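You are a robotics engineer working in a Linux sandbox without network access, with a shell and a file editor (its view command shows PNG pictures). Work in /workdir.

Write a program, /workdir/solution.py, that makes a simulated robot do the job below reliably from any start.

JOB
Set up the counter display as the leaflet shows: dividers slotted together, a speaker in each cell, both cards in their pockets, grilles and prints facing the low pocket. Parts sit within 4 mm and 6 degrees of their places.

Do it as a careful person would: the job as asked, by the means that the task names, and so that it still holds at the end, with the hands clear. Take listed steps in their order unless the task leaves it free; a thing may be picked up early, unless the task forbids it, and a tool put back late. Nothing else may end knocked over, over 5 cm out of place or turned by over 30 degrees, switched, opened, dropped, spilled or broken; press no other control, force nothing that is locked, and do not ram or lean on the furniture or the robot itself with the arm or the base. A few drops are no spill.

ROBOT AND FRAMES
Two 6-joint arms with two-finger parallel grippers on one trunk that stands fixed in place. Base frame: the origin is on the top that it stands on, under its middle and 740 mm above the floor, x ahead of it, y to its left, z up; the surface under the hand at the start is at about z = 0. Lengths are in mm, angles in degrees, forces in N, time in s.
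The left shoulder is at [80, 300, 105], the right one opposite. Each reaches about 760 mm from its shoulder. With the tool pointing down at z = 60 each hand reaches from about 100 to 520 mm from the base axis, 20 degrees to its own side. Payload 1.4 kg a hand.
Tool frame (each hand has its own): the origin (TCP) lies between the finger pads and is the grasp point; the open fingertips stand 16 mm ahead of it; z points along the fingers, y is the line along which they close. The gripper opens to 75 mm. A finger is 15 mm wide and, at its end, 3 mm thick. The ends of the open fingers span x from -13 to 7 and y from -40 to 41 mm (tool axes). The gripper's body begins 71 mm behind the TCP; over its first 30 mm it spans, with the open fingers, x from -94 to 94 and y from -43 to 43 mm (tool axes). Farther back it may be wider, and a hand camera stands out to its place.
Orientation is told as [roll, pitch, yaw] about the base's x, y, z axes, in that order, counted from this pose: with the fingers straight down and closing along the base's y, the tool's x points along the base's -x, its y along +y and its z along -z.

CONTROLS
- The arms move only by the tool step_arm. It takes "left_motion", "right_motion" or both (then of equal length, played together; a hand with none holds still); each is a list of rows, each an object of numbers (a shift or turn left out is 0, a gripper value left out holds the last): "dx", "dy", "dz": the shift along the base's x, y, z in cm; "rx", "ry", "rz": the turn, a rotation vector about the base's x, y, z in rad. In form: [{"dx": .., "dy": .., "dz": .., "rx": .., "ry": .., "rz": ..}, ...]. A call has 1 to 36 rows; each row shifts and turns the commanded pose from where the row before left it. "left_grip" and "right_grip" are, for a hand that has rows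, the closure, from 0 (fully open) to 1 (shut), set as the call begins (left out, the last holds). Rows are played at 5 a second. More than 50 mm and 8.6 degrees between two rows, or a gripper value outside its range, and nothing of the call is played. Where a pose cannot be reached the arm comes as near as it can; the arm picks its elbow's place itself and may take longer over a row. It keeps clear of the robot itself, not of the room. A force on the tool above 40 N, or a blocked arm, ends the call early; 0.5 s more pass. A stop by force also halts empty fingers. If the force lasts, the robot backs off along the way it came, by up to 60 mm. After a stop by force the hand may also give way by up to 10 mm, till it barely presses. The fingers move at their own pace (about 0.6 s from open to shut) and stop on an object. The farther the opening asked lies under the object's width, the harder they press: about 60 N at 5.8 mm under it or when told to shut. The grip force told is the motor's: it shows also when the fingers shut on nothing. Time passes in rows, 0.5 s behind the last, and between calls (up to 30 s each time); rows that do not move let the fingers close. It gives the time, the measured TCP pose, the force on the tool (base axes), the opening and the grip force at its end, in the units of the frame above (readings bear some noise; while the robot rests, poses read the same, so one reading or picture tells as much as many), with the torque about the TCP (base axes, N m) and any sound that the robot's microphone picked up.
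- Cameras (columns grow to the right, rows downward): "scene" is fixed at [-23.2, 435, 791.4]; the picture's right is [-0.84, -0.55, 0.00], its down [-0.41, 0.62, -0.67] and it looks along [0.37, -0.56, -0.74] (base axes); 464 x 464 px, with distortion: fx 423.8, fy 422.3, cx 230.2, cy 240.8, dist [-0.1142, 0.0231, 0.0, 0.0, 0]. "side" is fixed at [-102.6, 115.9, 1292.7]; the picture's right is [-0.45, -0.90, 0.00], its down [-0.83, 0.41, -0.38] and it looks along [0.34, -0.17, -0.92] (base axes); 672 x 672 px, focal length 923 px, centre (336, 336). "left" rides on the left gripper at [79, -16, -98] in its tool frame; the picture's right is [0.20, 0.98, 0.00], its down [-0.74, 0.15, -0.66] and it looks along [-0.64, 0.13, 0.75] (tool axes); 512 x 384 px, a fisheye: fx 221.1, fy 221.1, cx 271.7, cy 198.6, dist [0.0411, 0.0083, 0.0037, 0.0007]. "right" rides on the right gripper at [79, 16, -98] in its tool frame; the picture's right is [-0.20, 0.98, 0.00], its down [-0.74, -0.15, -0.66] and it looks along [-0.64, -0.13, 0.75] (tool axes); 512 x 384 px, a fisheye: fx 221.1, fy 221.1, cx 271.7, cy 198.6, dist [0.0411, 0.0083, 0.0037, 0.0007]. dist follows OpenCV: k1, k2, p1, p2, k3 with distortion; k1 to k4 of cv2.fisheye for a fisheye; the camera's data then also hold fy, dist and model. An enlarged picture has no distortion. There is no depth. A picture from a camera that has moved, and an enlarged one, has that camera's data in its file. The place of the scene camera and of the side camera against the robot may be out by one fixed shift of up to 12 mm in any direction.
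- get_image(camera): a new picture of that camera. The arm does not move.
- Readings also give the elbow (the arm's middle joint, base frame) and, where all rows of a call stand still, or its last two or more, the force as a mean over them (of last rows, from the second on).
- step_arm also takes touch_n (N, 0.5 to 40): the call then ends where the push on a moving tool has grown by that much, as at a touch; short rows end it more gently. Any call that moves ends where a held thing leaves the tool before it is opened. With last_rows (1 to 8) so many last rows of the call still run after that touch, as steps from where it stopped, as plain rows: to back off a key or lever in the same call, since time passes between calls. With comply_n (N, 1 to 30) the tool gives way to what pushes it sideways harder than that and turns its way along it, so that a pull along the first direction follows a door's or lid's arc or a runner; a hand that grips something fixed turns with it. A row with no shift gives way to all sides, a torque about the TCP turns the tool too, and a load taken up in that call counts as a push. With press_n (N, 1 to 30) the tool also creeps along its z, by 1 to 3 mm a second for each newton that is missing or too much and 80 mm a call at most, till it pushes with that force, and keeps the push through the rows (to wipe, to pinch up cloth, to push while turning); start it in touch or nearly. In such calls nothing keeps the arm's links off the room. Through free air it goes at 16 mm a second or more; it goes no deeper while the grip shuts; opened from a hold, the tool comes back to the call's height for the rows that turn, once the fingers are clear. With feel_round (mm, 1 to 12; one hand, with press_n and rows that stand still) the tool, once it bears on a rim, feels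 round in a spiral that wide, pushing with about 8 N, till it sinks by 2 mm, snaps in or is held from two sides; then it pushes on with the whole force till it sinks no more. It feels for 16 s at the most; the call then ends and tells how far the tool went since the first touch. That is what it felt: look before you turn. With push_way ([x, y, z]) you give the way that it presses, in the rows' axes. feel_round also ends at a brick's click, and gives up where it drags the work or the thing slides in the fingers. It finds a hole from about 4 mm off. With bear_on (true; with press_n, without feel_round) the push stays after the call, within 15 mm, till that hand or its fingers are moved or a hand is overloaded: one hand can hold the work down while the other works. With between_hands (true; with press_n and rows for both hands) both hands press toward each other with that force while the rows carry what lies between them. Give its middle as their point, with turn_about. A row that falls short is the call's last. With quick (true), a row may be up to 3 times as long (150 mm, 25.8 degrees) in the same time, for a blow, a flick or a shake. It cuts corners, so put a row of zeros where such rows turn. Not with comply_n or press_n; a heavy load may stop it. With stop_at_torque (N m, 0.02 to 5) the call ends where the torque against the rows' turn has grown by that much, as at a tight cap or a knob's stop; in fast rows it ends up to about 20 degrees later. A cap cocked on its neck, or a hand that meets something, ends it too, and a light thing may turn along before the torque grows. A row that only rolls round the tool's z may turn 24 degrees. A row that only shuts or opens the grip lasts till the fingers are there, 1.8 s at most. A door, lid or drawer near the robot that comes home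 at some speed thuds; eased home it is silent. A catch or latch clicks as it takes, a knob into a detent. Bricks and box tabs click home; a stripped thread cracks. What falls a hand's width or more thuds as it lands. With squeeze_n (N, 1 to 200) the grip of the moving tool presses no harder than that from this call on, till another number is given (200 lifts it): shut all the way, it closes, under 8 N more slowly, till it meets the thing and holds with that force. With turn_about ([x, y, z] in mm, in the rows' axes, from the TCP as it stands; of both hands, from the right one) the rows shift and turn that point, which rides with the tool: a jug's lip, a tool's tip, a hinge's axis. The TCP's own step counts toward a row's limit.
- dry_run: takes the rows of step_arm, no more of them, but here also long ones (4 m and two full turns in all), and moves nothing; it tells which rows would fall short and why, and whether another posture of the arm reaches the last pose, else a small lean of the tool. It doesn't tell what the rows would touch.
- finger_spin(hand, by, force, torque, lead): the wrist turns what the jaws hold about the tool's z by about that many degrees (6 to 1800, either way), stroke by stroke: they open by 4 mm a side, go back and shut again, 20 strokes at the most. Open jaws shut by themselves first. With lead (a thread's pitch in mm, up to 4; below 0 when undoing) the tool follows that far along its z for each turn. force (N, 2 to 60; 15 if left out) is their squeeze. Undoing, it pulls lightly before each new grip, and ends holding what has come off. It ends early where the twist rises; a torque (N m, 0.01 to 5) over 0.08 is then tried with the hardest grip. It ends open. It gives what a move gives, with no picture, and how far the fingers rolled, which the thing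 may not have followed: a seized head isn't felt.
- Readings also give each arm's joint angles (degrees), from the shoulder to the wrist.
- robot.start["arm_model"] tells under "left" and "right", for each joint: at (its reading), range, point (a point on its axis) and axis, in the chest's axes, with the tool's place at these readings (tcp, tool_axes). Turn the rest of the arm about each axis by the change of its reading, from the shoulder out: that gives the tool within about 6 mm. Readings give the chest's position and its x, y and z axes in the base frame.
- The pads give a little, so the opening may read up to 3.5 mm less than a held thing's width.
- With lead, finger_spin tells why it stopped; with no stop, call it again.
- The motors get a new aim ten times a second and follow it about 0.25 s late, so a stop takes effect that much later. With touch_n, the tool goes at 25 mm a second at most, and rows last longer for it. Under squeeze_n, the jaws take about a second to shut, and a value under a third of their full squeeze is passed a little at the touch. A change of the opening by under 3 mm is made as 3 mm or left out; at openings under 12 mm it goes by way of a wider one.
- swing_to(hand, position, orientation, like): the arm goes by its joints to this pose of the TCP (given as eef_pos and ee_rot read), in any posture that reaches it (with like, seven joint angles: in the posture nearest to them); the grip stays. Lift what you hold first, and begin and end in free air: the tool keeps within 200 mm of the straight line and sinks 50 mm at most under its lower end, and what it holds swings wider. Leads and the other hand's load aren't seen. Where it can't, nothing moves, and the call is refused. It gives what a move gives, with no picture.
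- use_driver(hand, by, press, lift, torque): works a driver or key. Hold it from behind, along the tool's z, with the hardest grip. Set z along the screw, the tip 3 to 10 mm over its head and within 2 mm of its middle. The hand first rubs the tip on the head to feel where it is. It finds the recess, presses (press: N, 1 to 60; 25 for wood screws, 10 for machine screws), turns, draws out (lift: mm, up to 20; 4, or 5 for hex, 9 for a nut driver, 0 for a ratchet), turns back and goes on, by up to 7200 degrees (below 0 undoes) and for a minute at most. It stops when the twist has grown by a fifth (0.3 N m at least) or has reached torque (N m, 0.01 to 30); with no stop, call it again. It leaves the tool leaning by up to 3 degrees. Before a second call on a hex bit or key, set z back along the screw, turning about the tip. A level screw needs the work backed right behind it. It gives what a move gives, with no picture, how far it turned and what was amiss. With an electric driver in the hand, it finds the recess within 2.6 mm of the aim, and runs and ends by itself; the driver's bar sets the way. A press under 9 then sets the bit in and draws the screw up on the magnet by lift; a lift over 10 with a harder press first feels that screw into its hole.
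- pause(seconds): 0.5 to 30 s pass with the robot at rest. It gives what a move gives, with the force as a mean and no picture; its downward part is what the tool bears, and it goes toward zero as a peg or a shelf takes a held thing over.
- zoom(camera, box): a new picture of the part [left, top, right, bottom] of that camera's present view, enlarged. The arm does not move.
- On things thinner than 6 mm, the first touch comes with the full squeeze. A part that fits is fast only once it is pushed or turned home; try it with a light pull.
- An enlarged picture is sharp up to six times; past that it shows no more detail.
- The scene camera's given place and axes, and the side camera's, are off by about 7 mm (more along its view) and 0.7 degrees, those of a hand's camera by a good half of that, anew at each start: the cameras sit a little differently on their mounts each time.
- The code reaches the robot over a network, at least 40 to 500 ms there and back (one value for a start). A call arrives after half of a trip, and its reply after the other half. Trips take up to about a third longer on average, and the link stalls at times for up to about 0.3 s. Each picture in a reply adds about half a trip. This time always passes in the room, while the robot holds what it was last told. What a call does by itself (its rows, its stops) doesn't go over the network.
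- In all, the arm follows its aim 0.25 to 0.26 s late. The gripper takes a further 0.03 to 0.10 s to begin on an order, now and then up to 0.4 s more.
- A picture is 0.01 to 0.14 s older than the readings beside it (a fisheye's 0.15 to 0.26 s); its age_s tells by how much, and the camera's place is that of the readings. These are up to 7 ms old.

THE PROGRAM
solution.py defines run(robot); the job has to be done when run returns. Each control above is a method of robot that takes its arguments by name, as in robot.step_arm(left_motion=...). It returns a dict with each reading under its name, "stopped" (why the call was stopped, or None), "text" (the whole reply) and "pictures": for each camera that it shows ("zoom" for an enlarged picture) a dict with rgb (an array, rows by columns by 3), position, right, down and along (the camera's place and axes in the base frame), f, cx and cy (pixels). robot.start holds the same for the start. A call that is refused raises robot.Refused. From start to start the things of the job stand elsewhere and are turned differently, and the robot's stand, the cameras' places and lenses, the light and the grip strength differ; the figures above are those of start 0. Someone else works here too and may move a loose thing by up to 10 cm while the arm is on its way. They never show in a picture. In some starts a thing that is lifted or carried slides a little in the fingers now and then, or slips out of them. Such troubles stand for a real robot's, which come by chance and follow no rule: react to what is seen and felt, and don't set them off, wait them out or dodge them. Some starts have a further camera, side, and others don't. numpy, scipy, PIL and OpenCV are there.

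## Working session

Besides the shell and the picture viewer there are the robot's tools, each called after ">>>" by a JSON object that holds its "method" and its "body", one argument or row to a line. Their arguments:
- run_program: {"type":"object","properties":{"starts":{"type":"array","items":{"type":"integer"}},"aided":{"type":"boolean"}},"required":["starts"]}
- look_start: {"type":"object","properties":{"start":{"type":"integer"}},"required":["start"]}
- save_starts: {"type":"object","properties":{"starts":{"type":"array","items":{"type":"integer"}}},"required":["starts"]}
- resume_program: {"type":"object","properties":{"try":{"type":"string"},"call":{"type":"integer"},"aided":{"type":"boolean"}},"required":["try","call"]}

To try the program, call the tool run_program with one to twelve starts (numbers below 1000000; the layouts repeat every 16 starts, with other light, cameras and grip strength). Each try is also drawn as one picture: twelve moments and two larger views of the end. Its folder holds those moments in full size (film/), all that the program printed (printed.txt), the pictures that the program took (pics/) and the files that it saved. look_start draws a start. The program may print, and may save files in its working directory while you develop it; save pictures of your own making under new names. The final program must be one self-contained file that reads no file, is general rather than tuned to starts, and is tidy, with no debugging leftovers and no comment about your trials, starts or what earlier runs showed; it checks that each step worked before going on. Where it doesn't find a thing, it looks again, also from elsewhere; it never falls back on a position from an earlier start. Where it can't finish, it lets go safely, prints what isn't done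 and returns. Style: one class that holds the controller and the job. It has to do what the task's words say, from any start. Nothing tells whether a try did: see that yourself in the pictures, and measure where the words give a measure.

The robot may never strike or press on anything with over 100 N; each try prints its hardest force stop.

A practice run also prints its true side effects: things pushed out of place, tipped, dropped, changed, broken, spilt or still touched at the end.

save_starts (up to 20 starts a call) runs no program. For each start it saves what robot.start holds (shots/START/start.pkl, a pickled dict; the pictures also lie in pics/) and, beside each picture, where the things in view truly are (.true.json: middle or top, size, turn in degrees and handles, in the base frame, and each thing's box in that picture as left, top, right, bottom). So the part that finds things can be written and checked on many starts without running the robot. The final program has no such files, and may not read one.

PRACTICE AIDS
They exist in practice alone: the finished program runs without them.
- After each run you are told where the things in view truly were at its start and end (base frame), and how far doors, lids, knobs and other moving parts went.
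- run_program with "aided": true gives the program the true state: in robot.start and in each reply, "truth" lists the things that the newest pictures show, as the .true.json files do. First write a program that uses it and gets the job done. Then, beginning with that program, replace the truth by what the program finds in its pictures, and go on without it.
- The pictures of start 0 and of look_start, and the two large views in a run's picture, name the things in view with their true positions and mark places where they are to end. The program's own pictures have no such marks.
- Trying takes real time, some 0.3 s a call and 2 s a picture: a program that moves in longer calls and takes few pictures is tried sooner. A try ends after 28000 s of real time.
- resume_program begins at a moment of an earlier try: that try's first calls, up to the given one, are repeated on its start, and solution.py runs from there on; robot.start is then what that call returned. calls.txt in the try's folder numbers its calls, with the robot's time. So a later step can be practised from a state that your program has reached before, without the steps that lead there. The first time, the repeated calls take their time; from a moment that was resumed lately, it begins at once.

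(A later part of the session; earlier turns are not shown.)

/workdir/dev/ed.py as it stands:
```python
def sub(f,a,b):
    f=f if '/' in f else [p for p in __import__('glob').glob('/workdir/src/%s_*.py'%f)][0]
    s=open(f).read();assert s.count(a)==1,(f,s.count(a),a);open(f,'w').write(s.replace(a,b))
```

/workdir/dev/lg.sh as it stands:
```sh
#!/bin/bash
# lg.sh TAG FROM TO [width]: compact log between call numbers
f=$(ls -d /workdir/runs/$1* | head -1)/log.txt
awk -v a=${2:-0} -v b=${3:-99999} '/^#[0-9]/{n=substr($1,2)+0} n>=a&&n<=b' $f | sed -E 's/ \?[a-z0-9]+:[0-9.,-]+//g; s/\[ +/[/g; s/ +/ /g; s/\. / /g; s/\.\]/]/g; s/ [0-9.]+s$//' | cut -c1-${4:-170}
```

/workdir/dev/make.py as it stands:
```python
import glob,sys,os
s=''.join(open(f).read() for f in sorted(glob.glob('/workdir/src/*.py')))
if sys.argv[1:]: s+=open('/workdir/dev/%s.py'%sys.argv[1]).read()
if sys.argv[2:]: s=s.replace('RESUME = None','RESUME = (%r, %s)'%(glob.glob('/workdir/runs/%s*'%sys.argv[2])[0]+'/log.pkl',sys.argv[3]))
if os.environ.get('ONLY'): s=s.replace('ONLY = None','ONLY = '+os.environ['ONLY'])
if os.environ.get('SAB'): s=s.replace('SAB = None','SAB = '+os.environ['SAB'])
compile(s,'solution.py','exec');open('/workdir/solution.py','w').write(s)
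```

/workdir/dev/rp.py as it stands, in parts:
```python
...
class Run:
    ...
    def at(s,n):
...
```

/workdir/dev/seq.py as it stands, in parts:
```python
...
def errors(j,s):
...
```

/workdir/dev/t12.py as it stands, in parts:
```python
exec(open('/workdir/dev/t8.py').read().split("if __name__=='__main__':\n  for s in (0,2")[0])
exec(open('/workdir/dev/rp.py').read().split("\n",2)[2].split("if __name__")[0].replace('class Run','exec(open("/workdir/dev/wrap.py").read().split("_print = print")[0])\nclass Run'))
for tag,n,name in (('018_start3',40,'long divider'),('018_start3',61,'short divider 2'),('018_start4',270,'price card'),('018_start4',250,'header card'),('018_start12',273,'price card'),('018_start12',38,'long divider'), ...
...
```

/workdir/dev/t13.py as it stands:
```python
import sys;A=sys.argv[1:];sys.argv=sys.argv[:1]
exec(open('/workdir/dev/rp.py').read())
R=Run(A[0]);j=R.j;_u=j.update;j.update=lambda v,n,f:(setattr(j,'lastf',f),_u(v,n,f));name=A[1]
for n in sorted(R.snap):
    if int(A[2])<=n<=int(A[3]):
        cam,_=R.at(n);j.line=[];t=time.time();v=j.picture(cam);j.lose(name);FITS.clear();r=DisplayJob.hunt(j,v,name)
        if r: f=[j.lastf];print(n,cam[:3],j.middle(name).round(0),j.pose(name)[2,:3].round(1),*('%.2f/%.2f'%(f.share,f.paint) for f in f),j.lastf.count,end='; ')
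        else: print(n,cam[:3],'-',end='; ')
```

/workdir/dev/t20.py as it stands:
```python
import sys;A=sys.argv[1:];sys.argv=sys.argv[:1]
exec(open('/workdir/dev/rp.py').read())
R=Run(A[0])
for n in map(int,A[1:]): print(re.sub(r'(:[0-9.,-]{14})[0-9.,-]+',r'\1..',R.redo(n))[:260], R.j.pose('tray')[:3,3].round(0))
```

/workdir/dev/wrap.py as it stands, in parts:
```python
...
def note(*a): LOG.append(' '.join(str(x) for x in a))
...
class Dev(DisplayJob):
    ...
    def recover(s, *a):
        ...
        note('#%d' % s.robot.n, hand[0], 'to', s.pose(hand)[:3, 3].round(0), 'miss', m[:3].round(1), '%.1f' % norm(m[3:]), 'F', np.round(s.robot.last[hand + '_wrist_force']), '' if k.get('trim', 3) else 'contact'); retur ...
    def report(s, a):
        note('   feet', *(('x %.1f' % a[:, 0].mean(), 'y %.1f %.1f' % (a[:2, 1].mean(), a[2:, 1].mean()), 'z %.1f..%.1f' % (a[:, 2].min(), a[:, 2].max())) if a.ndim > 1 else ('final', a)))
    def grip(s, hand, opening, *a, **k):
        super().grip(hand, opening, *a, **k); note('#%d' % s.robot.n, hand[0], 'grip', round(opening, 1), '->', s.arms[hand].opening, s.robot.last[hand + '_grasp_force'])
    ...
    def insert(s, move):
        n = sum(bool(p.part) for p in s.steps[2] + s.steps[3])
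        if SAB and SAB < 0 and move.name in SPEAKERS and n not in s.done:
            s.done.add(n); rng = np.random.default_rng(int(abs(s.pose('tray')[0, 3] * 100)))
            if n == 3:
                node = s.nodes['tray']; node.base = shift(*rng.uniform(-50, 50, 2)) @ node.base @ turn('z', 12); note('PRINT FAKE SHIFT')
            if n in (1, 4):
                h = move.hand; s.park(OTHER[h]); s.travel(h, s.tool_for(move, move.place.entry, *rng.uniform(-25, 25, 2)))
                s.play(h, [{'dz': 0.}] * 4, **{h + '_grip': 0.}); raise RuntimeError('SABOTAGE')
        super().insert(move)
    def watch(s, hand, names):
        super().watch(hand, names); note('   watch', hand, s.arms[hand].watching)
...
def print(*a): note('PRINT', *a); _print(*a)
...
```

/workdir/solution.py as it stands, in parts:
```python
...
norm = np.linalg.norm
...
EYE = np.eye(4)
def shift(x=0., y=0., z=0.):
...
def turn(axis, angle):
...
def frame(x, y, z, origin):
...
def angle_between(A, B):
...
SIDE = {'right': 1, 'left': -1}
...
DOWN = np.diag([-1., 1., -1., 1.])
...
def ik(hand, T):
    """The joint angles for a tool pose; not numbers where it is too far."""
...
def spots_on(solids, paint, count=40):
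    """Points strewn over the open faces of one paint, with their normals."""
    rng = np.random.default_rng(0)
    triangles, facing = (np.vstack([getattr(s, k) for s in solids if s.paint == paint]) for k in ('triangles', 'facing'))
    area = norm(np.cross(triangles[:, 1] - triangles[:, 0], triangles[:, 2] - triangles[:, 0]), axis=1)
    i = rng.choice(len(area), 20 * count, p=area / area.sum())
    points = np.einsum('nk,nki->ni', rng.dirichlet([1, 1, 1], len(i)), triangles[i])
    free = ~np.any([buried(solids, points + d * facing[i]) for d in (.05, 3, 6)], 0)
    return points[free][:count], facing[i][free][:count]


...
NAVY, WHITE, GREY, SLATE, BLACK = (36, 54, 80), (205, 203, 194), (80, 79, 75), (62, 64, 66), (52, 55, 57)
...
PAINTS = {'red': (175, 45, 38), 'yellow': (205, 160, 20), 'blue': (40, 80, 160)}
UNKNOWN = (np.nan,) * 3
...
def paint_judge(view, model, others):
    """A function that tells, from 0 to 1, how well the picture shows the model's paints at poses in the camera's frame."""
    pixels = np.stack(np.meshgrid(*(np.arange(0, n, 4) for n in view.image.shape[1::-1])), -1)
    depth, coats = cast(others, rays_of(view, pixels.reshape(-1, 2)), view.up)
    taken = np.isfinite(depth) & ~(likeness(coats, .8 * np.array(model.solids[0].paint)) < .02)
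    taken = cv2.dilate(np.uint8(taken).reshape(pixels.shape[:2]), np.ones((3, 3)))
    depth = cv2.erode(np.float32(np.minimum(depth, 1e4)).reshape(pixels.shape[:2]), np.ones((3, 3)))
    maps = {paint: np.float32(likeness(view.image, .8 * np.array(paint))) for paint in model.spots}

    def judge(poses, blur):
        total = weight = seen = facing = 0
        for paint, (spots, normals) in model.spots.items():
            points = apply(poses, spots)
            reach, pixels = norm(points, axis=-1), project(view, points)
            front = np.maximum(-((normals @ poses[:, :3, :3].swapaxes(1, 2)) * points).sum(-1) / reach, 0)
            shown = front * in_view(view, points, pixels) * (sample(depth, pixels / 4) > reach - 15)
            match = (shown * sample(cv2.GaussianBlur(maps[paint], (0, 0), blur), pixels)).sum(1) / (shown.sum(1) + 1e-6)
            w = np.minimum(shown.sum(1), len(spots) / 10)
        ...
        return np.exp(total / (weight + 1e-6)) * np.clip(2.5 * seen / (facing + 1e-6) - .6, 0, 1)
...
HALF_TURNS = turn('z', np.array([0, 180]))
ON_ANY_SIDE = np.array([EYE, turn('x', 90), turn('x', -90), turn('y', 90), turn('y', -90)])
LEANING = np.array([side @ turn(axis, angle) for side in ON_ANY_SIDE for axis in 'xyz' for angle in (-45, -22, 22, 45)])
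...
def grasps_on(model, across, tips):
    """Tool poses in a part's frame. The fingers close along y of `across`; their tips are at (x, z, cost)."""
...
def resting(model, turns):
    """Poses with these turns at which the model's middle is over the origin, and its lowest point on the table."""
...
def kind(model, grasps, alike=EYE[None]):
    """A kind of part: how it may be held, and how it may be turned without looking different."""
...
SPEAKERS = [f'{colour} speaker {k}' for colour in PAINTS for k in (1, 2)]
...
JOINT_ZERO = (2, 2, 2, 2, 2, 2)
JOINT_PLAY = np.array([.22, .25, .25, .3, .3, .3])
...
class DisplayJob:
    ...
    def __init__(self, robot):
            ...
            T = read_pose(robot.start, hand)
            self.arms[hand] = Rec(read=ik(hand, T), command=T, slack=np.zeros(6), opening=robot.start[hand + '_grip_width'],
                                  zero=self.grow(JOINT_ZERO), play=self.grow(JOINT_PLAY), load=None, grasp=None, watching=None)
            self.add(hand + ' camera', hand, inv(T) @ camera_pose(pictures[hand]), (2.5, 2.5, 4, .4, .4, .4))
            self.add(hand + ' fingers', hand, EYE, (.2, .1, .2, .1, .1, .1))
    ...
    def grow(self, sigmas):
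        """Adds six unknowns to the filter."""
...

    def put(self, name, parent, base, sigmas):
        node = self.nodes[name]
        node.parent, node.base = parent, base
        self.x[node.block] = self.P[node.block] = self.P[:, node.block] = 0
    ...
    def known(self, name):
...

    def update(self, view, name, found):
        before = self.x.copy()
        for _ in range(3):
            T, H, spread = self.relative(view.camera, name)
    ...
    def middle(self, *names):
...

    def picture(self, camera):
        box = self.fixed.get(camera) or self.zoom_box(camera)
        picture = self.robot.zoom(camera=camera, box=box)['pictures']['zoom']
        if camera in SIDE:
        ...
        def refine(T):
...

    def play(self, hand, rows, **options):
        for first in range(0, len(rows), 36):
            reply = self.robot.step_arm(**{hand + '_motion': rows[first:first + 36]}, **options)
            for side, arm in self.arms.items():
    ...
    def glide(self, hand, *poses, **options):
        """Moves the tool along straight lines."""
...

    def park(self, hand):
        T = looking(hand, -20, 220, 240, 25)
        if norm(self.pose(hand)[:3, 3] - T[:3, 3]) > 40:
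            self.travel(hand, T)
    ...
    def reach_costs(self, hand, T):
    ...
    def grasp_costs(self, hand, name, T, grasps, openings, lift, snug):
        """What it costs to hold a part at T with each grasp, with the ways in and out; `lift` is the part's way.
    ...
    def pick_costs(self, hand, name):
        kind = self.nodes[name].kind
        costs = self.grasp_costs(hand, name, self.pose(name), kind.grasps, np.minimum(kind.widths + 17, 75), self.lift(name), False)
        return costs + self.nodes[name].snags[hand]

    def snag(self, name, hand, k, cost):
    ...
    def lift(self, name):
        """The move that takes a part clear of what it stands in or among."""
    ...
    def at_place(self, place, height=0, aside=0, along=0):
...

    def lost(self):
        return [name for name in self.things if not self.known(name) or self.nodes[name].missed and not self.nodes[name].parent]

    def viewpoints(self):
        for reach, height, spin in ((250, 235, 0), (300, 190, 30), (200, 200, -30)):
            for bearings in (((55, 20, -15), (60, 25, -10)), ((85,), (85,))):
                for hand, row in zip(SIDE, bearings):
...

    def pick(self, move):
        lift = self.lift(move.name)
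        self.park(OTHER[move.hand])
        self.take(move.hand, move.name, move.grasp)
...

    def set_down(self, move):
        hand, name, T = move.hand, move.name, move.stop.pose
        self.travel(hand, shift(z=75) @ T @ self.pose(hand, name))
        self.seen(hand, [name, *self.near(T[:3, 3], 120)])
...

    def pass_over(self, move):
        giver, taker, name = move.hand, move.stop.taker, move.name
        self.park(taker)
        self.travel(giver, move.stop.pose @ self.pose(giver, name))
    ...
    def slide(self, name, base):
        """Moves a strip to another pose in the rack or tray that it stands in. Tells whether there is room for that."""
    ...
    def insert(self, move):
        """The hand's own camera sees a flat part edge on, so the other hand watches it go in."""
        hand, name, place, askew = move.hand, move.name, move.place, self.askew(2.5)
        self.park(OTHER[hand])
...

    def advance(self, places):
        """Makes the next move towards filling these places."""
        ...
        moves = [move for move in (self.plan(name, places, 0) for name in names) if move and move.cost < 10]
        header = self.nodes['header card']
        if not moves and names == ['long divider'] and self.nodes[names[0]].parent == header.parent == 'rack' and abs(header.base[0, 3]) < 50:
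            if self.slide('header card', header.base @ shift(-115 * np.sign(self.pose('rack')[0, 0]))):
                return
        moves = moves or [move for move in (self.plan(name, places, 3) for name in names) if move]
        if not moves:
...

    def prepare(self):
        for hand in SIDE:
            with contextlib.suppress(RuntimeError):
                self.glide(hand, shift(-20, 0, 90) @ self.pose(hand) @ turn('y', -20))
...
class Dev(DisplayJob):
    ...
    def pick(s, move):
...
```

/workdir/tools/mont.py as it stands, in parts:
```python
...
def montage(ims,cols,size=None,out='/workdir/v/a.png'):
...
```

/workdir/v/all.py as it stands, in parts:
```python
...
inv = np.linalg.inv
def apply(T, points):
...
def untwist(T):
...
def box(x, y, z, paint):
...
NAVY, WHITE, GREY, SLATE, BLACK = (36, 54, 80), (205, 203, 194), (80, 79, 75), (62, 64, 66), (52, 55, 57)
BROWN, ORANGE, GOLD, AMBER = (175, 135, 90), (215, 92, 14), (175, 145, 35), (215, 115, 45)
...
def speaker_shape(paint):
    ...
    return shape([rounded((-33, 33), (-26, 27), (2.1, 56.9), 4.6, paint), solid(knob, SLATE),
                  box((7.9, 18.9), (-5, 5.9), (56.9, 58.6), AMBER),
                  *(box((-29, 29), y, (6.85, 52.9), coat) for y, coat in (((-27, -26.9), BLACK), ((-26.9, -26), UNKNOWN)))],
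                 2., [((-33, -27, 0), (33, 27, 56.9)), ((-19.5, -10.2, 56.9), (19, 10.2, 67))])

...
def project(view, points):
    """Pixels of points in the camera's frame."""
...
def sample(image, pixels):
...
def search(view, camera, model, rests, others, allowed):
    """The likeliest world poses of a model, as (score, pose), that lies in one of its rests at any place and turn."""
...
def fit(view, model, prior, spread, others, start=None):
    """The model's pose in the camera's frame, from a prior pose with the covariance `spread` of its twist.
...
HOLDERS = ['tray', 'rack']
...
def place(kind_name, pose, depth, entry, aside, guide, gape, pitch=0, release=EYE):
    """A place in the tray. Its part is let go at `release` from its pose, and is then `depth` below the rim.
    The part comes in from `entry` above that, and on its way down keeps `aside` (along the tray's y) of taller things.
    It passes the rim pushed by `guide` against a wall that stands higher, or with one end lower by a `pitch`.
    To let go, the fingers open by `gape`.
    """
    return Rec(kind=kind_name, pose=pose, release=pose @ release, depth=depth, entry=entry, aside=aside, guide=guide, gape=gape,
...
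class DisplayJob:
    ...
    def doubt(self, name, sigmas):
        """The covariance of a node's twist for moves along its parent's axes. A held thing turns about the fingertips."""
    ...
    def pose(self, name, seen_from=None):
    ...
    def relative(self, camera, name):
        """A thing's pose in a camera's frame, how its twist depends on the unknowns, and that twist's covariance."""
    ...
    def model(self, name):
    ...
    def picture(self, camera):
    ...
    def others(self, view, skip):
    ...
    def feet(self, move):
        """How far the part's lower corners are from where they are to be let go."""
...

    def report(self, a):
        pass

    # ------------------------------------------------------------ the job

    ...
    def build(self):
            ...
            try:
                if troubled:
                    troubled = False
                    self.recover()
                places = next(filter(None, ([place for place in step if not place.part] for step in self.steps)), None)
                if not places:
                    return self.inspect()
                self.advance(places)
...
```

View /workdir/v/a.png

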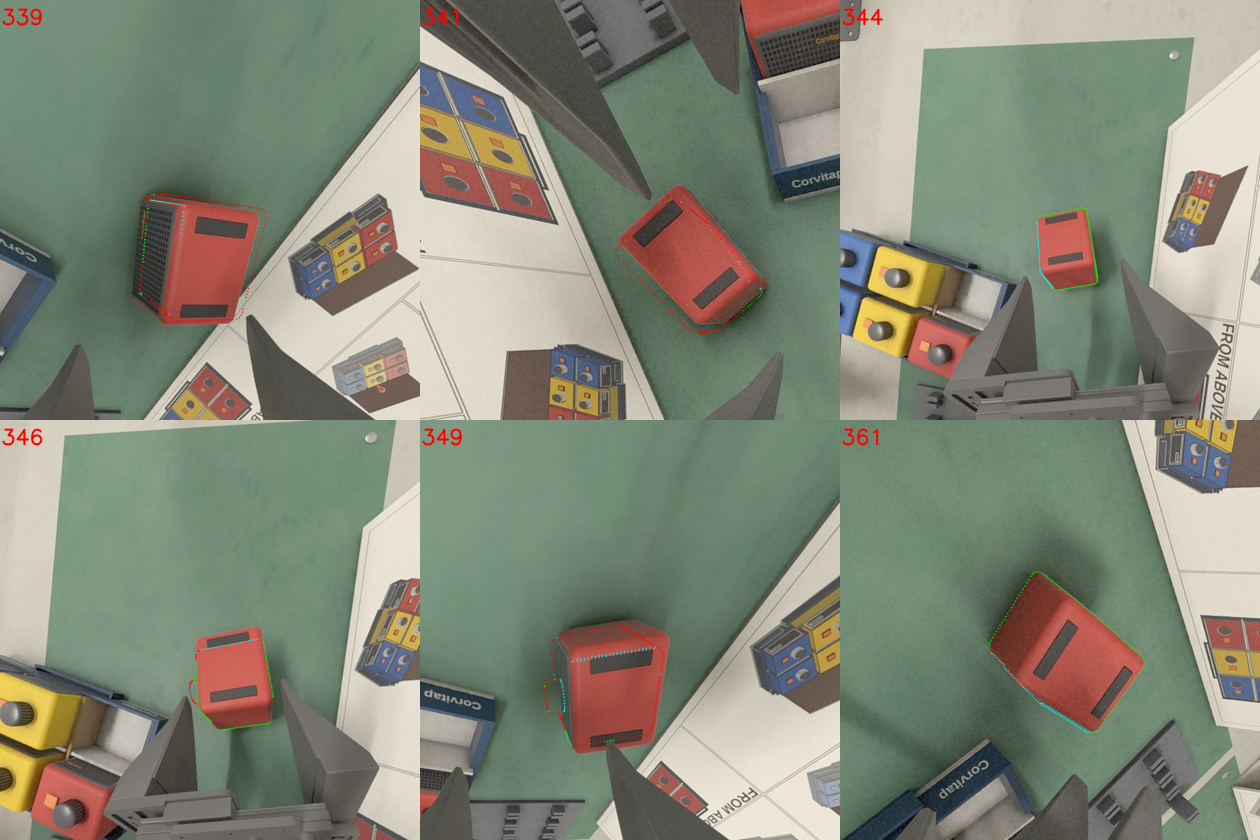

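```bash
cd /workdir; export OMP_NUM_THREADS=1; cat > dev/t21.py <<'E'
import sys;sys.argv=sys.argv[:1]
exec(open('/workdir/dev/rp.py').read())
R=Run('032_start129');j=R.j;name='red speaker 1';ims=[]
for n in (339,341):
    cam,_=R.at(n);v=j.picture(cam);prior,_,spread=j.relative(v.camera,name);m=j.model(name)
    f=fit(v,m,prior,spread+j.doubt(name,(5,5,5,5,5,5)),j.others(v,[name]));print(f.share,f.paint,(j.pose(v.camera)@f.pose)[2].round(2))
    g=np.stack(np.meshgrid(np.arange(-40,40,.125),np.arange(-35,35,.125)),-1);P=np.concatenate([g,0*g[...,:1]+.3],-1)
    im=sample(v.image,project(v,apply(f.pose,P.reshape(-1,3))).reshape(g.shape));dark=np.uint8((im[...,0]<1.3*im[...,1])&(im.sum(-1)<220)&(abs(g[...,0])<31)&(abs(g[...,1])<23))
    c,l,st,_=cv2.connectedComponentsWithStats(dark)
    for s in st[1:]:
        if s[4]>3000: print('x',s[0]/8-40,(s[0]+s[2])/8-40,'y',s[1]/8-35,(s[1]+s[3])/8-35)
    print(np.median(im[dark>0],0));ims.append(np.uint8(im[...,::-1]))
montage(ims,2,500)
E
python3 dev/t21.py
```

```text
0.9773755656108597 0.7525539160045402 [-0.33  0.02 -0.94 63.63]
x 19.5 26.125 y -15.25 15.25
x -25.625 -19.25 y -15.0 15.25
[30.79 28.81 26.31]
0.9545454545454546 0.6903015484922576 [-0.33 -0.03 -0.95 66.04]
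x -25.625 -18.625 y -15.875 15.5
x 20.25 26.75 y -15.75 15.375
[34.89 32.11 29.03]
```

```bash
cd /workdir; export OMP_NUM_THREADS=1; python3 - <<'E'
exec(open('dev/ed.py').read())
sub('b','''                  box((7.9, 18.9), (-5, 5.9), (56.9, 58.6), AMBER),
''','''                  box((7.9, 18.9), (-5, 5.9), (56.9, 58.6), AMBER),
                  *(box((s * 19.5, s * 26), (-15.3, 15.3), (0, 2.1), BLACK) for s in (-1, 1)),
''')
E
F='s/\[ +/[/g; s/ +/ /g; s/\. / /g; s/\.\]/]/g'; python3 dev/t13.py 032_start129 'red speaker 1' 336 351 | sed -E "$F" & python3 dev/t13.py 032_start129 'red speaker 1' 352 372 | sed -E "$F"; wait; echo; python3 dev/t20.py 032_start129 168 171 173 175 177 180 184 186| cut -c1-200; bash dev/lg.sh 032_start129 168 186 200| grep look
```

```text
337 rig [442 -87 32] [-0.3 -0 -0.9] 0.80/0.97 185; 339 rig [434 -90 32] [-0.3 0 -0.9] 0.88/1.00 244; 341 lef [433 -89 34] [0.3 0 -0.9] 0.87/1.00 146; 344 rig -; 346 rig [434 -89 32] [0.3 0 -0.9] 1.00/1.00 106; 349 rig [435 -90 34] [-0.3 0 -0.9] 0.90/1.00 168; 351 lef [446 -90 20] [-0.9 -0.4 0 ] 0.81/0.86 148; 354 rig [432 -88 31] [0.3 0 -0.9] 1.00/1.00 120; 356 rig [434 -89 32] [0.3 0 -0.9] 1.00/1.00 104; 359 rig -; 361 lef -; 364 rig -; 366 rig [433 -89 31] [-0.3 0 -0.9] 0.84/1.00 122; 368 lef [432 -89 35] [-0.3 -0 -0.9] 0.91/1.00 173; 371 rig [433 -88 32] [-0.3 0 -1 ] 1.00/1.00 101; 
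#169 look left red1:92.9,92.9/135
#171 look left red1:95.8,95.8/153(47) blu2:93.9,92.9/182(14)
#178 look right blu1:96.9,97.9/142
#180 look right blu1:90.9,92.9/131(15)
#184 look right blu1:88.9,88.9/111Traceback (most recent call last):
  File "/workdir/dev/t20.py", line 4, in <module>
    for n in map(int,A[1:]): print(re.sub(r'(:[0-9.,-]{14})[0-9.,-]+',r'\1..',R.redo(n))[:260], R.j.pose('tray')[:3,3].round(0))
                                                                              ~~~~~~^^^
  File "<string>", line 13, in redo
  File "<string>", line 11, in at
KeyError: 168
```

```bash
cd /workdir; export OMP_NUM_THREADS=1; python3 dev/t20.py 032_start129 169 171 178 180 184 | cut -c1-200; python3 dev/t20.py 030_start104 $(grep -E 'look (left|right) (tra.*)?(red|yel|blu)' runs/030_start104/log.txt | sed -n '20,32p' | grep -o '^#[0-9]*' | tr -d '#') | cut -c1-130;  grep -E 'look (left|right) (tra.*)?(red|yel|blu)' runs/030_start104/log.txt | sed -n '20,32p' | cut -c1-130; SAB= ONLY='[0,1,2,3]' python3 dev/make.py wrap 032_start129 335
```

```text
#169 look left red1:92.9,92.9/135 0.2s [ 240. -161.    0.]
#171 look left red1:95.8,95.8/153(47) blu2:93.9,92.9/182(14) 0.3s [ 240. -161.    0.]
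#178 look right blu1:96.9,97.9/142 0.2s [ 240. -161.    0.]
#180 look right blu1:90.9,92.9/131(15) 0.2s [ 240. -161.    0.]
#184 look right blu1:88.9,88.9/111 0.2s [ 240. -161.    0.]
#170 look right yel2:97.9,96.9/156 0.2s [ 291. -153.    0.]
#172 look right tra:100.9/259 lon:92.9,93.9/144 sho1:85.9,83.9/110 sho2:92.9,93.9/115 red2:86.8,86.8/112 yel2:91.8,91.8/158 blu2:9
#175 look right tra:99.9/227 yel2:77.8,77.8,76.8/177 0.4s [ 291. -153.    0.]
#177 look right tra:100.9/242 yel2:75.8,75.8,73.8/175 0.4s [ 291. -153.    0.]
#179 look right tra:100.9/268 yel2:84.8,85.8/128 0.2s [ 291. -153.    0.]
#181 look right tra:100.9/270 yel2:87.8,85.8/124 0.2s [ 291. -153.    0.]
#184 look right tra:100.9/458 lon:95.9,95.9/133 sho1:88.9,85.9/78(16) sho2:91.9,93.9/76 red2:78.9,75.9,75.9/114 yel2:91.9,91.9/117
#186 look right tra:99.8/199 red1:99.9/168 blu1:91.9,92.9/149 0.3s [ 291. -153.    0.]
#188 look right blu1:94.9,97.9/142 0.2s [ 291. -154.    0.]
#192 look right blu1:90.9,91.9/134 0.2s [ 291. -154.    0.]
#194 look right tra:99.8/246 lon:95.9,95.9/119 sho1:62.7,64.8,68.8/99(44) sho2:94.9,99.9/68 yel2:56.9,64.9,67.9/102 blu1:87.9,85.9
#197 look right tra:98.8/137 blu1:88.9,89.9/121 0.2s [ 291. -153.    0.]
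#199 look right tra:97.8/107 blu1:86.9,83.9/95 0.2s [ 291. -153.    0.]
#170 look right yel2:97.9,96.9/156 0.1s
#172 look right tra:100.9/259 lon:92.9,93.9/144 sho1:85.9,83.9/110 sho2:92.9,93.9/115 red2:86.8,86.8/112 yel2:91.8,91.8/158 blu2:9
#175 look right tra:99.9/227 yel2:77.8,77.8,76.8/177 0.3s
#177 look right tra:100.9/242 yel2:75.8,75.8,73.8/175 0.2s
#179 look right tra:100.9/268 yel2:84.8,85.8/128 0.2s
#181 look right tra:100.9/270 yel2:87.8,85.8/124 0.1s
#184 look right tra:100.9/458 lon:95.9,95.9/133 sho1:90.9,84.9/78(15) sho2:92.9,95.9/76 red2:77.9,75.9,75.9/114 yel2:91.9,91.9/117
#186 look right tra:99.8/199 red1:99.9/168 blu1:91.9,92.9/149 0.2s
#188 look right blu1:94.9,97.9/142 0.1s
#192 look right blu1:90.9,91.9/134 0.1s
#194 look right tra:99.8/246 lon:95.9,95.9/119 sho1:74.6,67.6,72.8/80(15) sho2:94.9,99.9/68 yel2:67.9,69.9,72.9/109 blu1:87.9,85.9
#197 look right tra:98.8/137 blu1:88.9,89.9/121 0.1s
#199 look right tra:97.8/107 blu1:86.9,83.9/95 0.1s
```

>>> {"method": "resume_program", "body": {
  "try": "032_start129",
  "call": 335
}}

```text
start 129: the program ran to its end; ended at 782 s after 65 calls; force stops 0; side effects: none; picture: runs/033_start129/film.png
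truly, at the start (base frame, mm): blue display tray middle [247.0, -152.0, 21.0], turned 168.0 degrees; long divider middle [365.0, -356.0, 21.0], turned -180.0 degrees; short divider middle [436.0, -292.0, 21.0], turned -180.0 degrees; short divider middle [294.0, -292.0, 21.0], turned -180.0 degrees; small red speaker middle [446.0, -208.0, 34.0], turned -95.0 degrees; small red speaker middle [191.0, 97.0, 34.0], turned 48.0 degrees; small yellow speaker middle [452.0, 4.0, 34.0], turned 25.0 degrees; small yellow speaker middle [237.0, -3.0, 34.0], turned -59.0 degrees; small blue speaker middle [329.0, 33.0, 34.0], turned -101.0 degrees; small blue speaker middle [344.0, 171.0, 34.0], turned -167.0 degrees; header card middle [365.0, -388.0, 74.0], turned -180.0 degrees; price card middle [300.0, -324.0, 24.0], turned -180.0 degrees; circuit board middle [375.0, -495.0, 22.0], turned -93.0 degrees; battery pack middle [245.0, -500.0, 8.0], turned -86.0 degrees; white battery clip middle [305.0, -535.0, 7.0], turned -90.0 degrees; leaflet middle [630.0, -130.0, 133.0], turned -90.0 degrees
truly, at the end (base frame, mm): blue display tray middle [244.0, -157.0, 21.0], turned 167.0 degrees; long divider middle [243.0, -157.0, 19.0], turned 167.0 degrees; short divider middle [208.0, -148.0, 19.0], turned -103.0 degrees; short divider middle [278.0, -164.0, 19.0], turned -102.0 degrees; small red speaker middle [321.0, -143.0, 38.0], turned 167.0 degrees; small red speaker middle [308.0, -201.0, 38.0], turned 167.0 degrees; small yellow speaker middle [248.0, -126.0, 38.0], turned 167.0 degrees; small yellow speaker middle [235.0, -186.0, 38.0], turned 167.0 degrees; small blue speaker middle [167.0, -171.0, 38.0], turned 167.0 degrees; small blue speaker middle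 [181.0, -111.0, 38.0], turned 167.0 degrees; header card middle [252.0, -388.0, 74.0], turned 180.0 degrees; price card middle [300.0, -324.0, 24.0], turned -180.0 degrees; red wireless module middle [305.0, -468.0, 5.0], turned -90.0 degrees; battery pack middle [245.0, -500.0, 8.0], turned -86.0 degrees; white battery clip middle [305.0, -535.0, 7.0], turned -90.0 degrees; circuit board middle [375.0, -495.0, 22.0], turned -93.0 degrees
Trouble: there is no way to bring in the red speaker.
The display is set up.
```

```bash
cd /workdir; cat dev/ev.py; python3 - <<'E'
import ast,glob,collections,re
s=''.join(open(f).read() for f in sorted(glob.glob('/workdir/src/*.py')))
t=ast.parse(s)
defs=[n.name for n in ast.walk(t) if isinstance(n,ast.FunctionDef)]+[x.id for n in t.body if isinstance(n,ast.Assign) for x in ast.walk(n) if isinstance(x,ast.Name) and isinstance(x.ctx,ast.Store)]
defs+=[(a.asname or a.name).split('.')[0] for n in t.body if isinstance(n,(ast.Import,ast.ImportFrom)) for a in n.names]
uses=collections.Counter([n.id for n in ast.walk(t) if isinstance(n,ast.Name) and isinstance(n.ctx,ast.Load)]+[n.attr for n in ast.walk(t) if isinstance(n,ast.Attribute) and isinstance(n.ctx,ast.Load)])
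print('unused',[d for d in defs if not uses[d]])
for f in ast.walk(t):
    if isinstance(f,ast.FunctionDef):
        st={n.id for n in ast.walk(f) if isinstance(n,ast.Name) and isinstance(n.ctx,ast.Store)}|{a.arg for a in f.args.args};ld={n.id for n in ast.walk(f) if isinstance(n,ast.Name) and isinstance(n.ctx,ast.Load)}
        if st-ld-{'_','self'}: print(f.name,st-ld)
kw={k.arg for n in ast.walk(t) if isinstance(n,ast.Call) and getattr(n.func,'id','')=='Rec' for k in n.keywords}
print('unused fields',[k for k in kw if not re.search(r'\.%s\b'%k,s)])
L=s.split('\n');print(max(map(len,L)),sum(len(l)>130 for l in L),sum(len(l)>120 for l in L),len(L))
E
```

```text
# short summary of runs: ev.py TAG
import sys,glob,re
for d in sorted(glob.glob('/workdir/runs/%s*'%sys.argv[1])):
    try: L=open(d+'/log.txt').read().split('\n')
    except Exception: print(d,'no log');continue
    n=0;out=[];fin=0;wig=0
    for l in L:
        m=re.match(r'#(\d+)',l)
        if m: n=int(m[1])
        if l.startswith('PRINT'): out.append('%d:%s'%(n,l[6:].replace('Trouble: ','').replace('the ','').replace('where it should be','').replace('speaker ','')[:70]))
        if re.match(r'\w*(Error|Refused)',l): out.append('CRASH '+l[:150])
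        fin+='feet final' in l
    print(d.split('/')[-1],'placed',fin,re.sub(r' zero.*','',L[-2]),'|',' | '.join(out))
unused ['run', '__init__']
report {'a', 'self'}
unused fields ['triangles', 'facing']
148 24 68 1735
```

```bash
cd /workdir; python3 - <<'E'
exec(open('dev/ed.py').read())
import re,glob
f=glob.glob('src/h_*.py')[0];s=open(f).read()
s=s.replace('''    def report(self, a):
        pass

''','');s=re.sub(r' *self\.report\(.*\n','',s);open(f,'w').write(s)
sub('h','''                if troubled:
                    troubled = False
                    self.recover()
''','''                if troubled:
                    troubled = False
                    self.recover()
                if not all(map(self.known, HOLDERS)):
                    raise RuntimeError('the tray or the rack is not found')
''')
sub('d','''    It passes the rim pushed by `guide` against a wall that stands higher, or with one end lower by a `pitch`.
    To let go, the fingers open by `gape`.
''','''    At `hover` it is lined up. It passes the rim pushed by `guide` against a wall that stands higher, or with one end
    lower by a `pitch`. To let go, the fingers open by `gape`.
''')
sub('/workdir/dev/wrap.py','''    def report(s, a):
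        note('   feet', *(('x %.1f' % a[:, 0].mean(), 'y %.1f %.1f' % (a[:2, 1].mean(), a[2:, 1].mean()), 'z %.1f..%.1f' % (a[:, 2].min(), a[:, 2].max())) if a.ndim > 1 else ('final', a)))
''','''    cur = None
    def confirm(s, hand, wanted, *a, **k):
        super().confirm(hand, wanted, *a, **k)
        if s.cur and wanted == [s.cur.name, 'tray']:
            a = s.feet(s.cur); note('   feet', 'x %.1f' % a[:, 0].mean(), 'y %.1f %.1f' % (a[:2, 1].mean(), a[2:, 1].mean()), 'z %.1f..%.1f' % (a[:, 2].min(), a[:, 2].max()))
''')
sub('/workdir/dev/wrap.py','''        super().insert(move)
''','''        s.cur = move
        try: super().insert(move)
        finally: s.cur = None
        if move.place.part: note('   feet final', untwist(inv(move.place.pose @ move.flip) @ s.pose(move.name, 'tray')))
''')
E
cat src/*.py | awk 'length>126{print FILENAME": "length": "$0}' | cut -c3-
```

```text
 129:     return shift(60, -300 * s) @ turn('z', s * bearing) @ shift(reach, 0, height) @ turn('y', -tilt) @ turn('z', s * spin) @ DOWN
 127:             i = np.flatnonzero(local @ middle > (np.sqrt(middle @ middle - radius ** 2) if norm(middle) > radius else -np.inf))
 135:         outlines.append([(x + s * (abs(x) < half) * d, z) for x, s in ((a, 1), (b, -1)) for d, z in ((1.9, 15), (1.9, 26), (3.8, 30))])
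 133:         parts += [box((x - 7.8, x + 7.8), (y + s * 1.95, y + s * 7.8), (6, top), SLATE) for x in (-95, -35, 35, 95) for s in (-1, 1)]
 129: FINGER = np.array([(TIP, -6.5, 5.2, 0, 3), (-13.4, -30.5, 6.1, .9, 7.6), (-47.1, -59.7, 5.7, 2.9, 22.3), (-62, -94, 5.7, 4, 26)])
 131:               + [box((15, 108), (y - w, y + w), (0, top), UNKNOWN) for y in (-300, 300) for w, top in ((100, 20), (52, 145))], 50.)
 129:             total, weight, seen, facing = total + w * np.log(match + .03), weight + w, seen + shown.sum(1), facing + front.sum(1)
 135:     return kind(model, grasps_on(model, EYE, [(x, z, (x / lever) ** 2) for x in sorted({*xs, *(-x for x in xs)}) for z in zs]), **more)
 127:     'long divider': strip_kind(divider_shape(110, (-35.75, 35.75), True, WHITE), (0, 15, 60, 95), (16,), 20, alike=HALF_TURNS),
 128:     return Rec(kind=kind_name, pose=pose, release=pose @ release, depth=depth, entry=entry, aside=aside, guide=guide, gape=gape,
 131:             *([place(colour + ' speaker', shift(x, y, FLOOR), 26, 82, -3, guide, 4) for colour, x in zip(PAINTS, (-71.8, 0, 71.8))]
 136:     x, y, z, yaw, pitch, roll = np.random.default_rng(0).uniform((200, -90, 150, 0, -40, -50), (370, 90, 260, 360, 40, 50), (1200, 6)).T
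 132:     return np.array([((cdist(apply(G, a[:, :3]), theirs) - a[:, 3:]).min(0) - radii).reshape(len(taken), -1).min(1) for G in given])
 127:                                   zero=self.grow(JOINT_ZERO), play=self.grow(JOINT_PLAY), load=None, grasp=None, watching=None)
 133:         self.nodes[name] = Rec(parent=parent, base=base, block=self.grow(sigmas), kind=kind, missed=False, fallen=False, source=None,
 133:         """Fits a thing near where it should be. Gives the share of its edges found, 0 if it isn't there, or None if out of sight."""
 148:         rivals = [t for t in self.things if self.known(t) and name not in (t, self.nodes[t].parent) and (t in SPEAKERS or not self.nodes[t].parent)]
 136:         ways = [EYE[None]] + [resting(model, ON_ANY_SIDE), resting(model, LEANING), shift(z=45) @ resting(model, LEANING)] * node.fallen
 143:         guesses = [guess for rests in ways for guess in search(view, camera, model, rests, others, functools.partial(self.possible, name))[:3]]
 132:         fits = [(found.share + (found.paint + score) / 3, T, found) for score, T in guesses if score > .25 and (found := refine(T))]
 145:             fits = [(found.share + found.paint + bonus, camera @ found.pose, found) for T, bonus in zip(turns, favoured) if (found := refine(T))]
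 132:         costs = self.grasp_costs(hand, name, self.pose(name), kind.grasps, np.minimum(kind.widths + 17, 75), self.lift(name), False)
 138:         free = np.all([distance_to(model, apply(inv(T), spots)) > self.model(name).hi[0] + 42 for model, T in self.bodies([name], [])], 0)
 127:         return (shift(*spots[free, :2].T)[:, None, None] @ turn('z', np.arange(0, 360, 30))[:, None] @ rests).reshape(-1, 4, 4)
 128:             first = {hand: np.where((np.arange(len(grasps)) == len(grasps) - 1) & (hand == holder), 0, np.inf) for hand in SIDE}
 140:             options = sorted((cost, hand, k) for hand in SIDE for k, cost in enumerate(first[hand] + onwards[-1][hand]) if cost < best.cost)
 140:             costs[hand][usable] = np.max([self.reach_costs(hand, way) for way in ways], 0) + (1 + held[..., 2, 2]) * (2 if on_table else .3)
 142:                 options += [(total[s, k], taker, s, k) for s, row in enumerate(np.argsort(total)[:, :5]) for k in row if total[s, k] < np.inf]
 144:             if self.nodes[name].parent not in SIDE and (norm(self.pose(name)[:3, 3] - T[:3, 3]) > 15 or angle_between(self.pose(name), T) > 10):
 139:         distance, azimuth, slope, roll, down, aside = self.rng.uniform((170, 0, 15, 0, -5, -45), (480, 360, 85, 360, 28, 45), (60000, 6)).T
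 136:         i = np.flatnonzero((self.margin(hand, q) > 4) & (np.minimum(tools, cameras)[:, 0, 3] > 90) & (tools[:, 0, 3] < self.farthest()))
 128:         return [name for name in self.things if not self.known(name) or self.nodes[name].missed and not self.nodes[name].parent]
 127:                  + sum(self.grasp_costs(hand, name, A, kind.grasps, kind.widths + 17, goal @ inv(A), False) for A in (T, goal))
 135:         self.glide(hand, shift(z=1.5 if holder == 'rack' else -1) @ self.pose(holder) @ base @ self.pose(hand, name), speed=50, trim=0)
 127:         return self.at_place(move.place, height, aside, along) @ turn('y', pitch) @ move.flip @ self.pose(move.hand, move.name)
 129:         costs = self.grasp_costs(hand, name, stops, grasp, np.full(len(stops), self.arms[hand].opening + 20), shift(z=75), False)
 142:         if not moves and names == ['long divider'] and self.nodes[names[0]].parent == header.parent == 'rack' and abs(header.base[0, 3]) < 50:
```

```bash
cd /workdir; cp -r src /tmp/src_033; python3 - <<'E'
exec(open('dev/ed.py').read())
sub('a','''    return shift(60, -300 * s) @ turn('z', s * bearing) @ shift(reach, 0, height) @ turn('y', -tilt) @ turn('z', s * spin) @ DOWN
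''','''    spot = shift(60, -300 * s) @ turn('z', s * bearing) @ shift(reach, 0, height)
    return spot @ turn('y', -tilt) @ turn('z', s * spin) @ DOWN
''')
sub('b','''            i = np.flatnonzero(local @ middle > (np.sqrt(middle @ middle - radius ** 2) if norm(middle) > radius else -np.inf))
''','''            cone = np.sqrt(middle @ middle - radius ** 2) if norm(middle) > radius else -np.inf
            i = np.flatnonzero(local @ middle > cone)
''')
sub('b','''        outlines.append([(x + s * (abs(x) < half) * d, z) for x, s in ((a, 1), (b, -1)) for d, z in ((1.9, 15), (1.9, 26), (3.8, 30))])
''','''        outlines.append([(x + s * (abs(x) < half) * d, z)
                         for x, s in ((a, 1), (b, -1)) for d, z in ((1.9, 15), (1.9, 26), (3.8, 30))])
''')
sub('b','''(6, top), SLATE) for x in (-95, -35, 35, 95) for s in (-1, 1)]''','''(6, top), SLATE)
                  for x in (-95, -35, 35, 95) for s in (-1, 1)]''')
sub('b','''(-13.4, -30.5, 6.1, .9, 7.6), (-47.1''','''(-13.4, -30.5, 6.1, .9, 7.6),
                   (-47.1''')
sub('b','''(0, top), UNKNOWN) for y in (-300, 300)''','''(0, top), UNKNOWN)
                 for y in (-300, 300)''')
sub('c','''            total, weight, seen, facing = total + w * np.log(match + .03), weight + w, seen + shown.sum(1), facing + front.sum(1)
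''','''            total, weight = total + w * np.log(match + .03), weight + w
            seen, facing = seen + shown.sum(1), facing + front.sum(1)
''')
sub('c','''    """A function that tells, from 0 to 1, how well the picture shows the model's paints at poses in the camera's frame."""
''','''    """A function that tells, from 0 to 1, how well the picture shows the model's paints at poses in the camera's frame.

    With it comes a map of where the picture has the model's main paint, and no other known thing accounts for it.
    """
''')
sub('d','''    return kind(model, grasps_on(model, EYE, [(x, z, (x / lever) ** 2) for x in sorted({*xs, *(-x for x in xs)}) for z in zs]), **more)
''','''    """A flat part, held by its faces. A grasp costs the more the farther it is from the middle."""
    tips = [(x, z, (x / lever) ** 2) for x in sorted({*xs, *(-x for x in xs)}) for z in zs]
    return kind(model, grasps_on(model, EYE, tips), **more)
''')
sub('d','''(0, 15, 60, 95), (16,), 20, alike=HALF_TURNS),''','''(0, 15, 60, 95), (16,), 20,
                               alike=HALF_TURNS),''')
sub('d','''aside=aside, guide=guide, gape=gape,
               pitch=pitch,''','''aside=aside,
               guide=guide, gape=gape, pitch=pitch,''')
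sub('d','''26, 82, -3, guide, 4) for colour, x in zip(PAINTS, (-71.8, 0, 71.8))]
              for y, guide''','''26, 82, -3, guide, 4)
               for colour, x in zip(PAINTS, (-71.8, 0, 71.8))] for y, guide''')
sub('d','''    x, y, z, yaw, pitch, roll = np.random.default_rng(0).uniform((200, -90, 150, 0, -40, -50), (370, 90, 260, 360, 40, 50), (1200, 6)).T
''','''    rng = np.random.default_rng(0)
    x, y, z, yaw, pitch, roll = rng.uniform((200, -90, 150, 0, -40, -50), (370, 90, 260, 360, 40, 50), (1200, 6)).T
''')
sub('d','''.reshape(len(taken), -1).min(1) for G in given])''','''.reshape(len(taken), -1).min(1)
                     for G in given])''')
sub('e','''            self.arms[hand] = Rec(read=ik(hand, T), command=T, slack=np.zeros(6), opening=robot.start[hand + '_grip_width'],
                                  zero=self.grow(JOINT_ZERO), play=self.grow(JOINT_PLAY), load=None, grasp=None, watching=None)
''','''            self.arms[hand] = Rec(read=ik(hand, T), command=T, opening=robot.start[hand + '_grip_width'],
                                  zero=self.grow(JOINT_ZERO), play=self.grow(JOINT_PLAY), slack=np.zeros(6),
                                  load=None, grasp=None, watching=None)
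''')
sub('e','''kind=kind, missed=False, fallen=False, source=None,
                               snags=''','''kind=kind, missed=False, fallen=False,
                               source=None, snags=''')
sub('e','''        """Fits a thing near where it should be. Gives the share of its edges found, 0 if it isn't there, or None if out of sight."""
''','''        """Fits a thing near where it should be.

        It gives the share of its edges found, 0 if it isn't there, or None if it is out of sight.
        """
''')
sub('e','''self.nodes[t].parent) and (t in SPEAKERS''','''self.nodes[t].parent)
                  and (t in SPEAKERS''')
sub('e','''        ways = [EYE[None]] + [resting(model, ON_ANY_SIDE), resting(model, LEANING), shift(z=45) @ resting(model, LEANING)] * node.fallen
        guesses = [guess for rests in ways for guess in search(view, camera, model, rests, others, functools.partial(self.possible, name))[:3]]
        fits = [(found.share + (found.paint + score) / 3, T, found) for score, T in guesses if score > .25 and (found := refine(T))]
''','''        ways, allowed = [EYE[None]], functools.partial(self.possible, name)
        if node.fallen:
            ways += [resting(model, ON_ANY_SIDE), resting(model, LEANING), shift(z=45) @ resting(model, LEANING)]
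        guesses = [guess for rests in ways for guess in search(view, camera, model, rests, others, allowed)[:3]]
        fits = [(found.share + (found.paint + score) / 3, T, found)
                for score, T in guesses if score > .25 and (found := refine(T))]
''')
sub('e','''camera @ found.pose, found) for T, bonus''','''camera @ found.pose, found)
                    for T, bonus''')
sub('g','''        kind = self.nodes[name].kind
        costs = self.grasp_costs(hand, name, self.pose(name), kind.grasps, np.minimum(kind.widths + 17, 75), self.lift(name), False)
''','''        kind = self.nodes[name].kind
        openings = np.minimum(kind.widths + 17, 75)
        costs = self.grasp_costs(hand, name, self.pose(name), kind.grasps, openings, self.lift(name), False)
''')
sub('g','''self.model(name).hi[0] + 42 for model, T in''','''self.model(name).hi[0] + 42
                       for model, T in''')
sub('g','''        return (shift(*spots[free, :2].T)[:, None, None] @ turn('z', np.arange(0, 360, 30))[:, None] @ rests).reshape(-1, 4, 4)
''','''        turns = turn('z', np.arange(0, 360, 30))[:, None] @ rests
        return (shift(*spots[free, :2].T)[:, None, None] @ turns).reshape(-1, 4, 4)
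''')
sub('g','''            first = {hand: np.where((np.arange(len(grasps)) == len(grasps) - 1) & (hand == holder), 0, np.inf) for hand in SIDE}
''','''            first = {hand: np.full(len(grasps), np.inf) for hand in SIDE}
            first[holder][-1] = 0
''')
sub('g','''sorted((cost, hand, k) for hand in SIDE for k, cost''','''sorted((cost, hand, k) for hand in SIDE
                             for k, cost''')
sub('g','''            costs[hand][usable] = np.max([self.reach_costs(hand, way) for way in ways], 0) + (1 + held[..., 2, 2]) * (2 if on_table else .3)
''','''            lean = (1 + held[..., 2, 2]) * (2 if on_table else .3)
            costs[hand][usable] = np.max([self.reach_costs(hand, way) for way in ways], 0) + lean
''')
sub('g','''(total[s, k], taker, s, k) for s, row''','''(total[s, k], taker, s, k)
                            for s, row''')
sub('h','''            if self.nodes[name].parent not in SIDE and (norm(self.pose(name)[:3, 3] - T[:3, 3]) > 15 or angle_between(self.pose(name), T) > 10):
''','''            moved = norm(self.pose(name)[:3, 3] - T[:3, 3]) > 15 or angle_between(self.pose(name), T) > 10
            if moved and self.nodes[name].parent not in SIDE:
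''')
sub('h','''        distance, azimuth, slope, roll, down, aside = self.rng.uniform((170, 0, 15, 0, -5, -45), (480, 360, 85, 360, 28, 45), (60000, 6)).T
''','''        tries = self.rng.uniform((170, 0, 15, 0, -5, -45), (480, 360, 85, 360, 28, 45), (60000, 6))
        distance, azimuth, slope, roll, down, aside = tries.T
''')
sub('h','''[:, 0, 3] > 90) & (tools''','''[:, 0, 3] > 90)
                           & (tools''')
sub('h','''[name for name in self.things if not self.known(name) or self''','''[name for name in self.things
                if not self.known(name) or self''')
sub('h','''goal @ inv(A), False) for A in (T, goal))
                 for hand in SIDE}''','''goal @ inv(A), False)
                       for A in (T, goal)) for hand in SIDE}''')
sub('h','''        self.glide(hand, shift(z=1.5 if holder == 'rack' else -1) @ self.pose(holder) @ base @ self.pose(hand, name), speed=50, trim=0)
''','''        goal = shift(z=1.5 if holder == 'rack' else -1) @ self.pose(holder) @ base
        self.glide(hand, goal @ self.pose(hand, name), speed=50, trim=0)
''')
sub('h','''        return self.at_place(move.place, height, aside, along) @ turn('y', pitch) @ move.flip @ self.pose(move.hand, move.name)
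''','''        part = self.at_place(move.place, height, aside, along) @ turn('y', pitch) @ move.flip
        return part @ self.pose(move.hand, move.name)
''')
sub('h','''        costs = self.grasp_costs(hand, name, stops, grasp, np.full(len(stops), self.arms[hand].opening + 20), shift(z=75), False)
''','''        openings = np.full(len(stops), self.arms[hand].opening + 20)
        costs = self.grasp_costs(hand, name, stops, grasp, openings, shift(z=75), False)
''')
sub('h','''        header = self.nodes['header card']
        if not moves and names == ['long divider'] and self.nodes[names[0]].parent == header.parent == 'rack' and abs(header.base[0, 3]) < 50:
            if self.slide('header card', header.base @ shift(-115 * np.sign(self.pose('rack')[0, 0]))):
                return
''','''        if not moves and names == ['long divider'] and self.make_way():
            return
''')
sub('h','''    def advance(self, places):''','''    def make_way(self):
        """The tall header card stands close beside the long divider. Slides it along its clips, and tells whether it did."""
        header = self.nodes['header card']
        return (self.nodes['long divider'].parent == header.parent == 'rack' and abs(header.base[0, 3]) < 50
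                and self.slide('header card', header.base @ shift(-115 * np.sign(self.pose('rack')[0, 0]))))

    def advance(self, places):''')
# docstrings
sub('h','''    def lost(self):
''','''    def lost(self):
        """The things that have to be searched for."""
''')
sub('h','''    def viewpoints(self):
''','''    def viewpoints(self):
        """The cameras to search with, one after another, each hand's with a tool pose."""
''')
sub('h','''    def pick(self, move):
''','''    def pick(self, move):
        """Takes a part, lifts it clear and looks whether it came along."""
''')
sub('h','''    def set_down(self, move):
''','''    def set_down(self, move):
        """Stands the held part on the table, to take it again with another grasp."""
''')
sub('h','''    def pass_over(self, move):
''','''    def pass_over(self, move):
        """Gives the held part to the other hand."""
''')
sub('h','''        """The hand's own camera sees a flat part edge on, so the other hand watches it go in."""
''','''        """Puts the held part in its place. The hand's own camera sees a flat part edge on, so the other hand watches."""
''')
sub('h','''    def prepare(self):
''','''    def prepare(self):
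        """Lifts the hands and finds all things; the first looks also tell the arms' and the cameras' errors."""
''')
sub('e','''    def put(self, name, parent, base, sigmas):
''','''    def put(self, name, parent, base, sigmas):
        """Gives a node a new place, and forgets what the filter knew of its old one."""
''')
sub('e','''    def update(self, view, name, found):
''','''    def update(self, view, name, found):
        """Takes a fitted pose into the filter."""
''')
sub('e','''    def picture(self, camera):
''','''    def picture(self, camera):
        """A new enlarged picture, which has no distortion."""
''')
sub('f','''    def play(self, hand, rows, **options):
''','''    def play(self, hand, rows, **options):
        """Plays rows and takes in the readings."""
''')
sub('f','''    def park(self, hand):
''','''    def park(self, hand):
        """Takes a hand out to its own side, clear of the work."""
''')
E
cat src/*.py | awk 'length>126{print length": "$0}'; python3 dev/make.py wrap; grep -n "^SAB\|^ONLY\|^RESUME" solution.py
```

```text
1786:RESUME = None
1787:ONLY = None
1788:SAB = None
```

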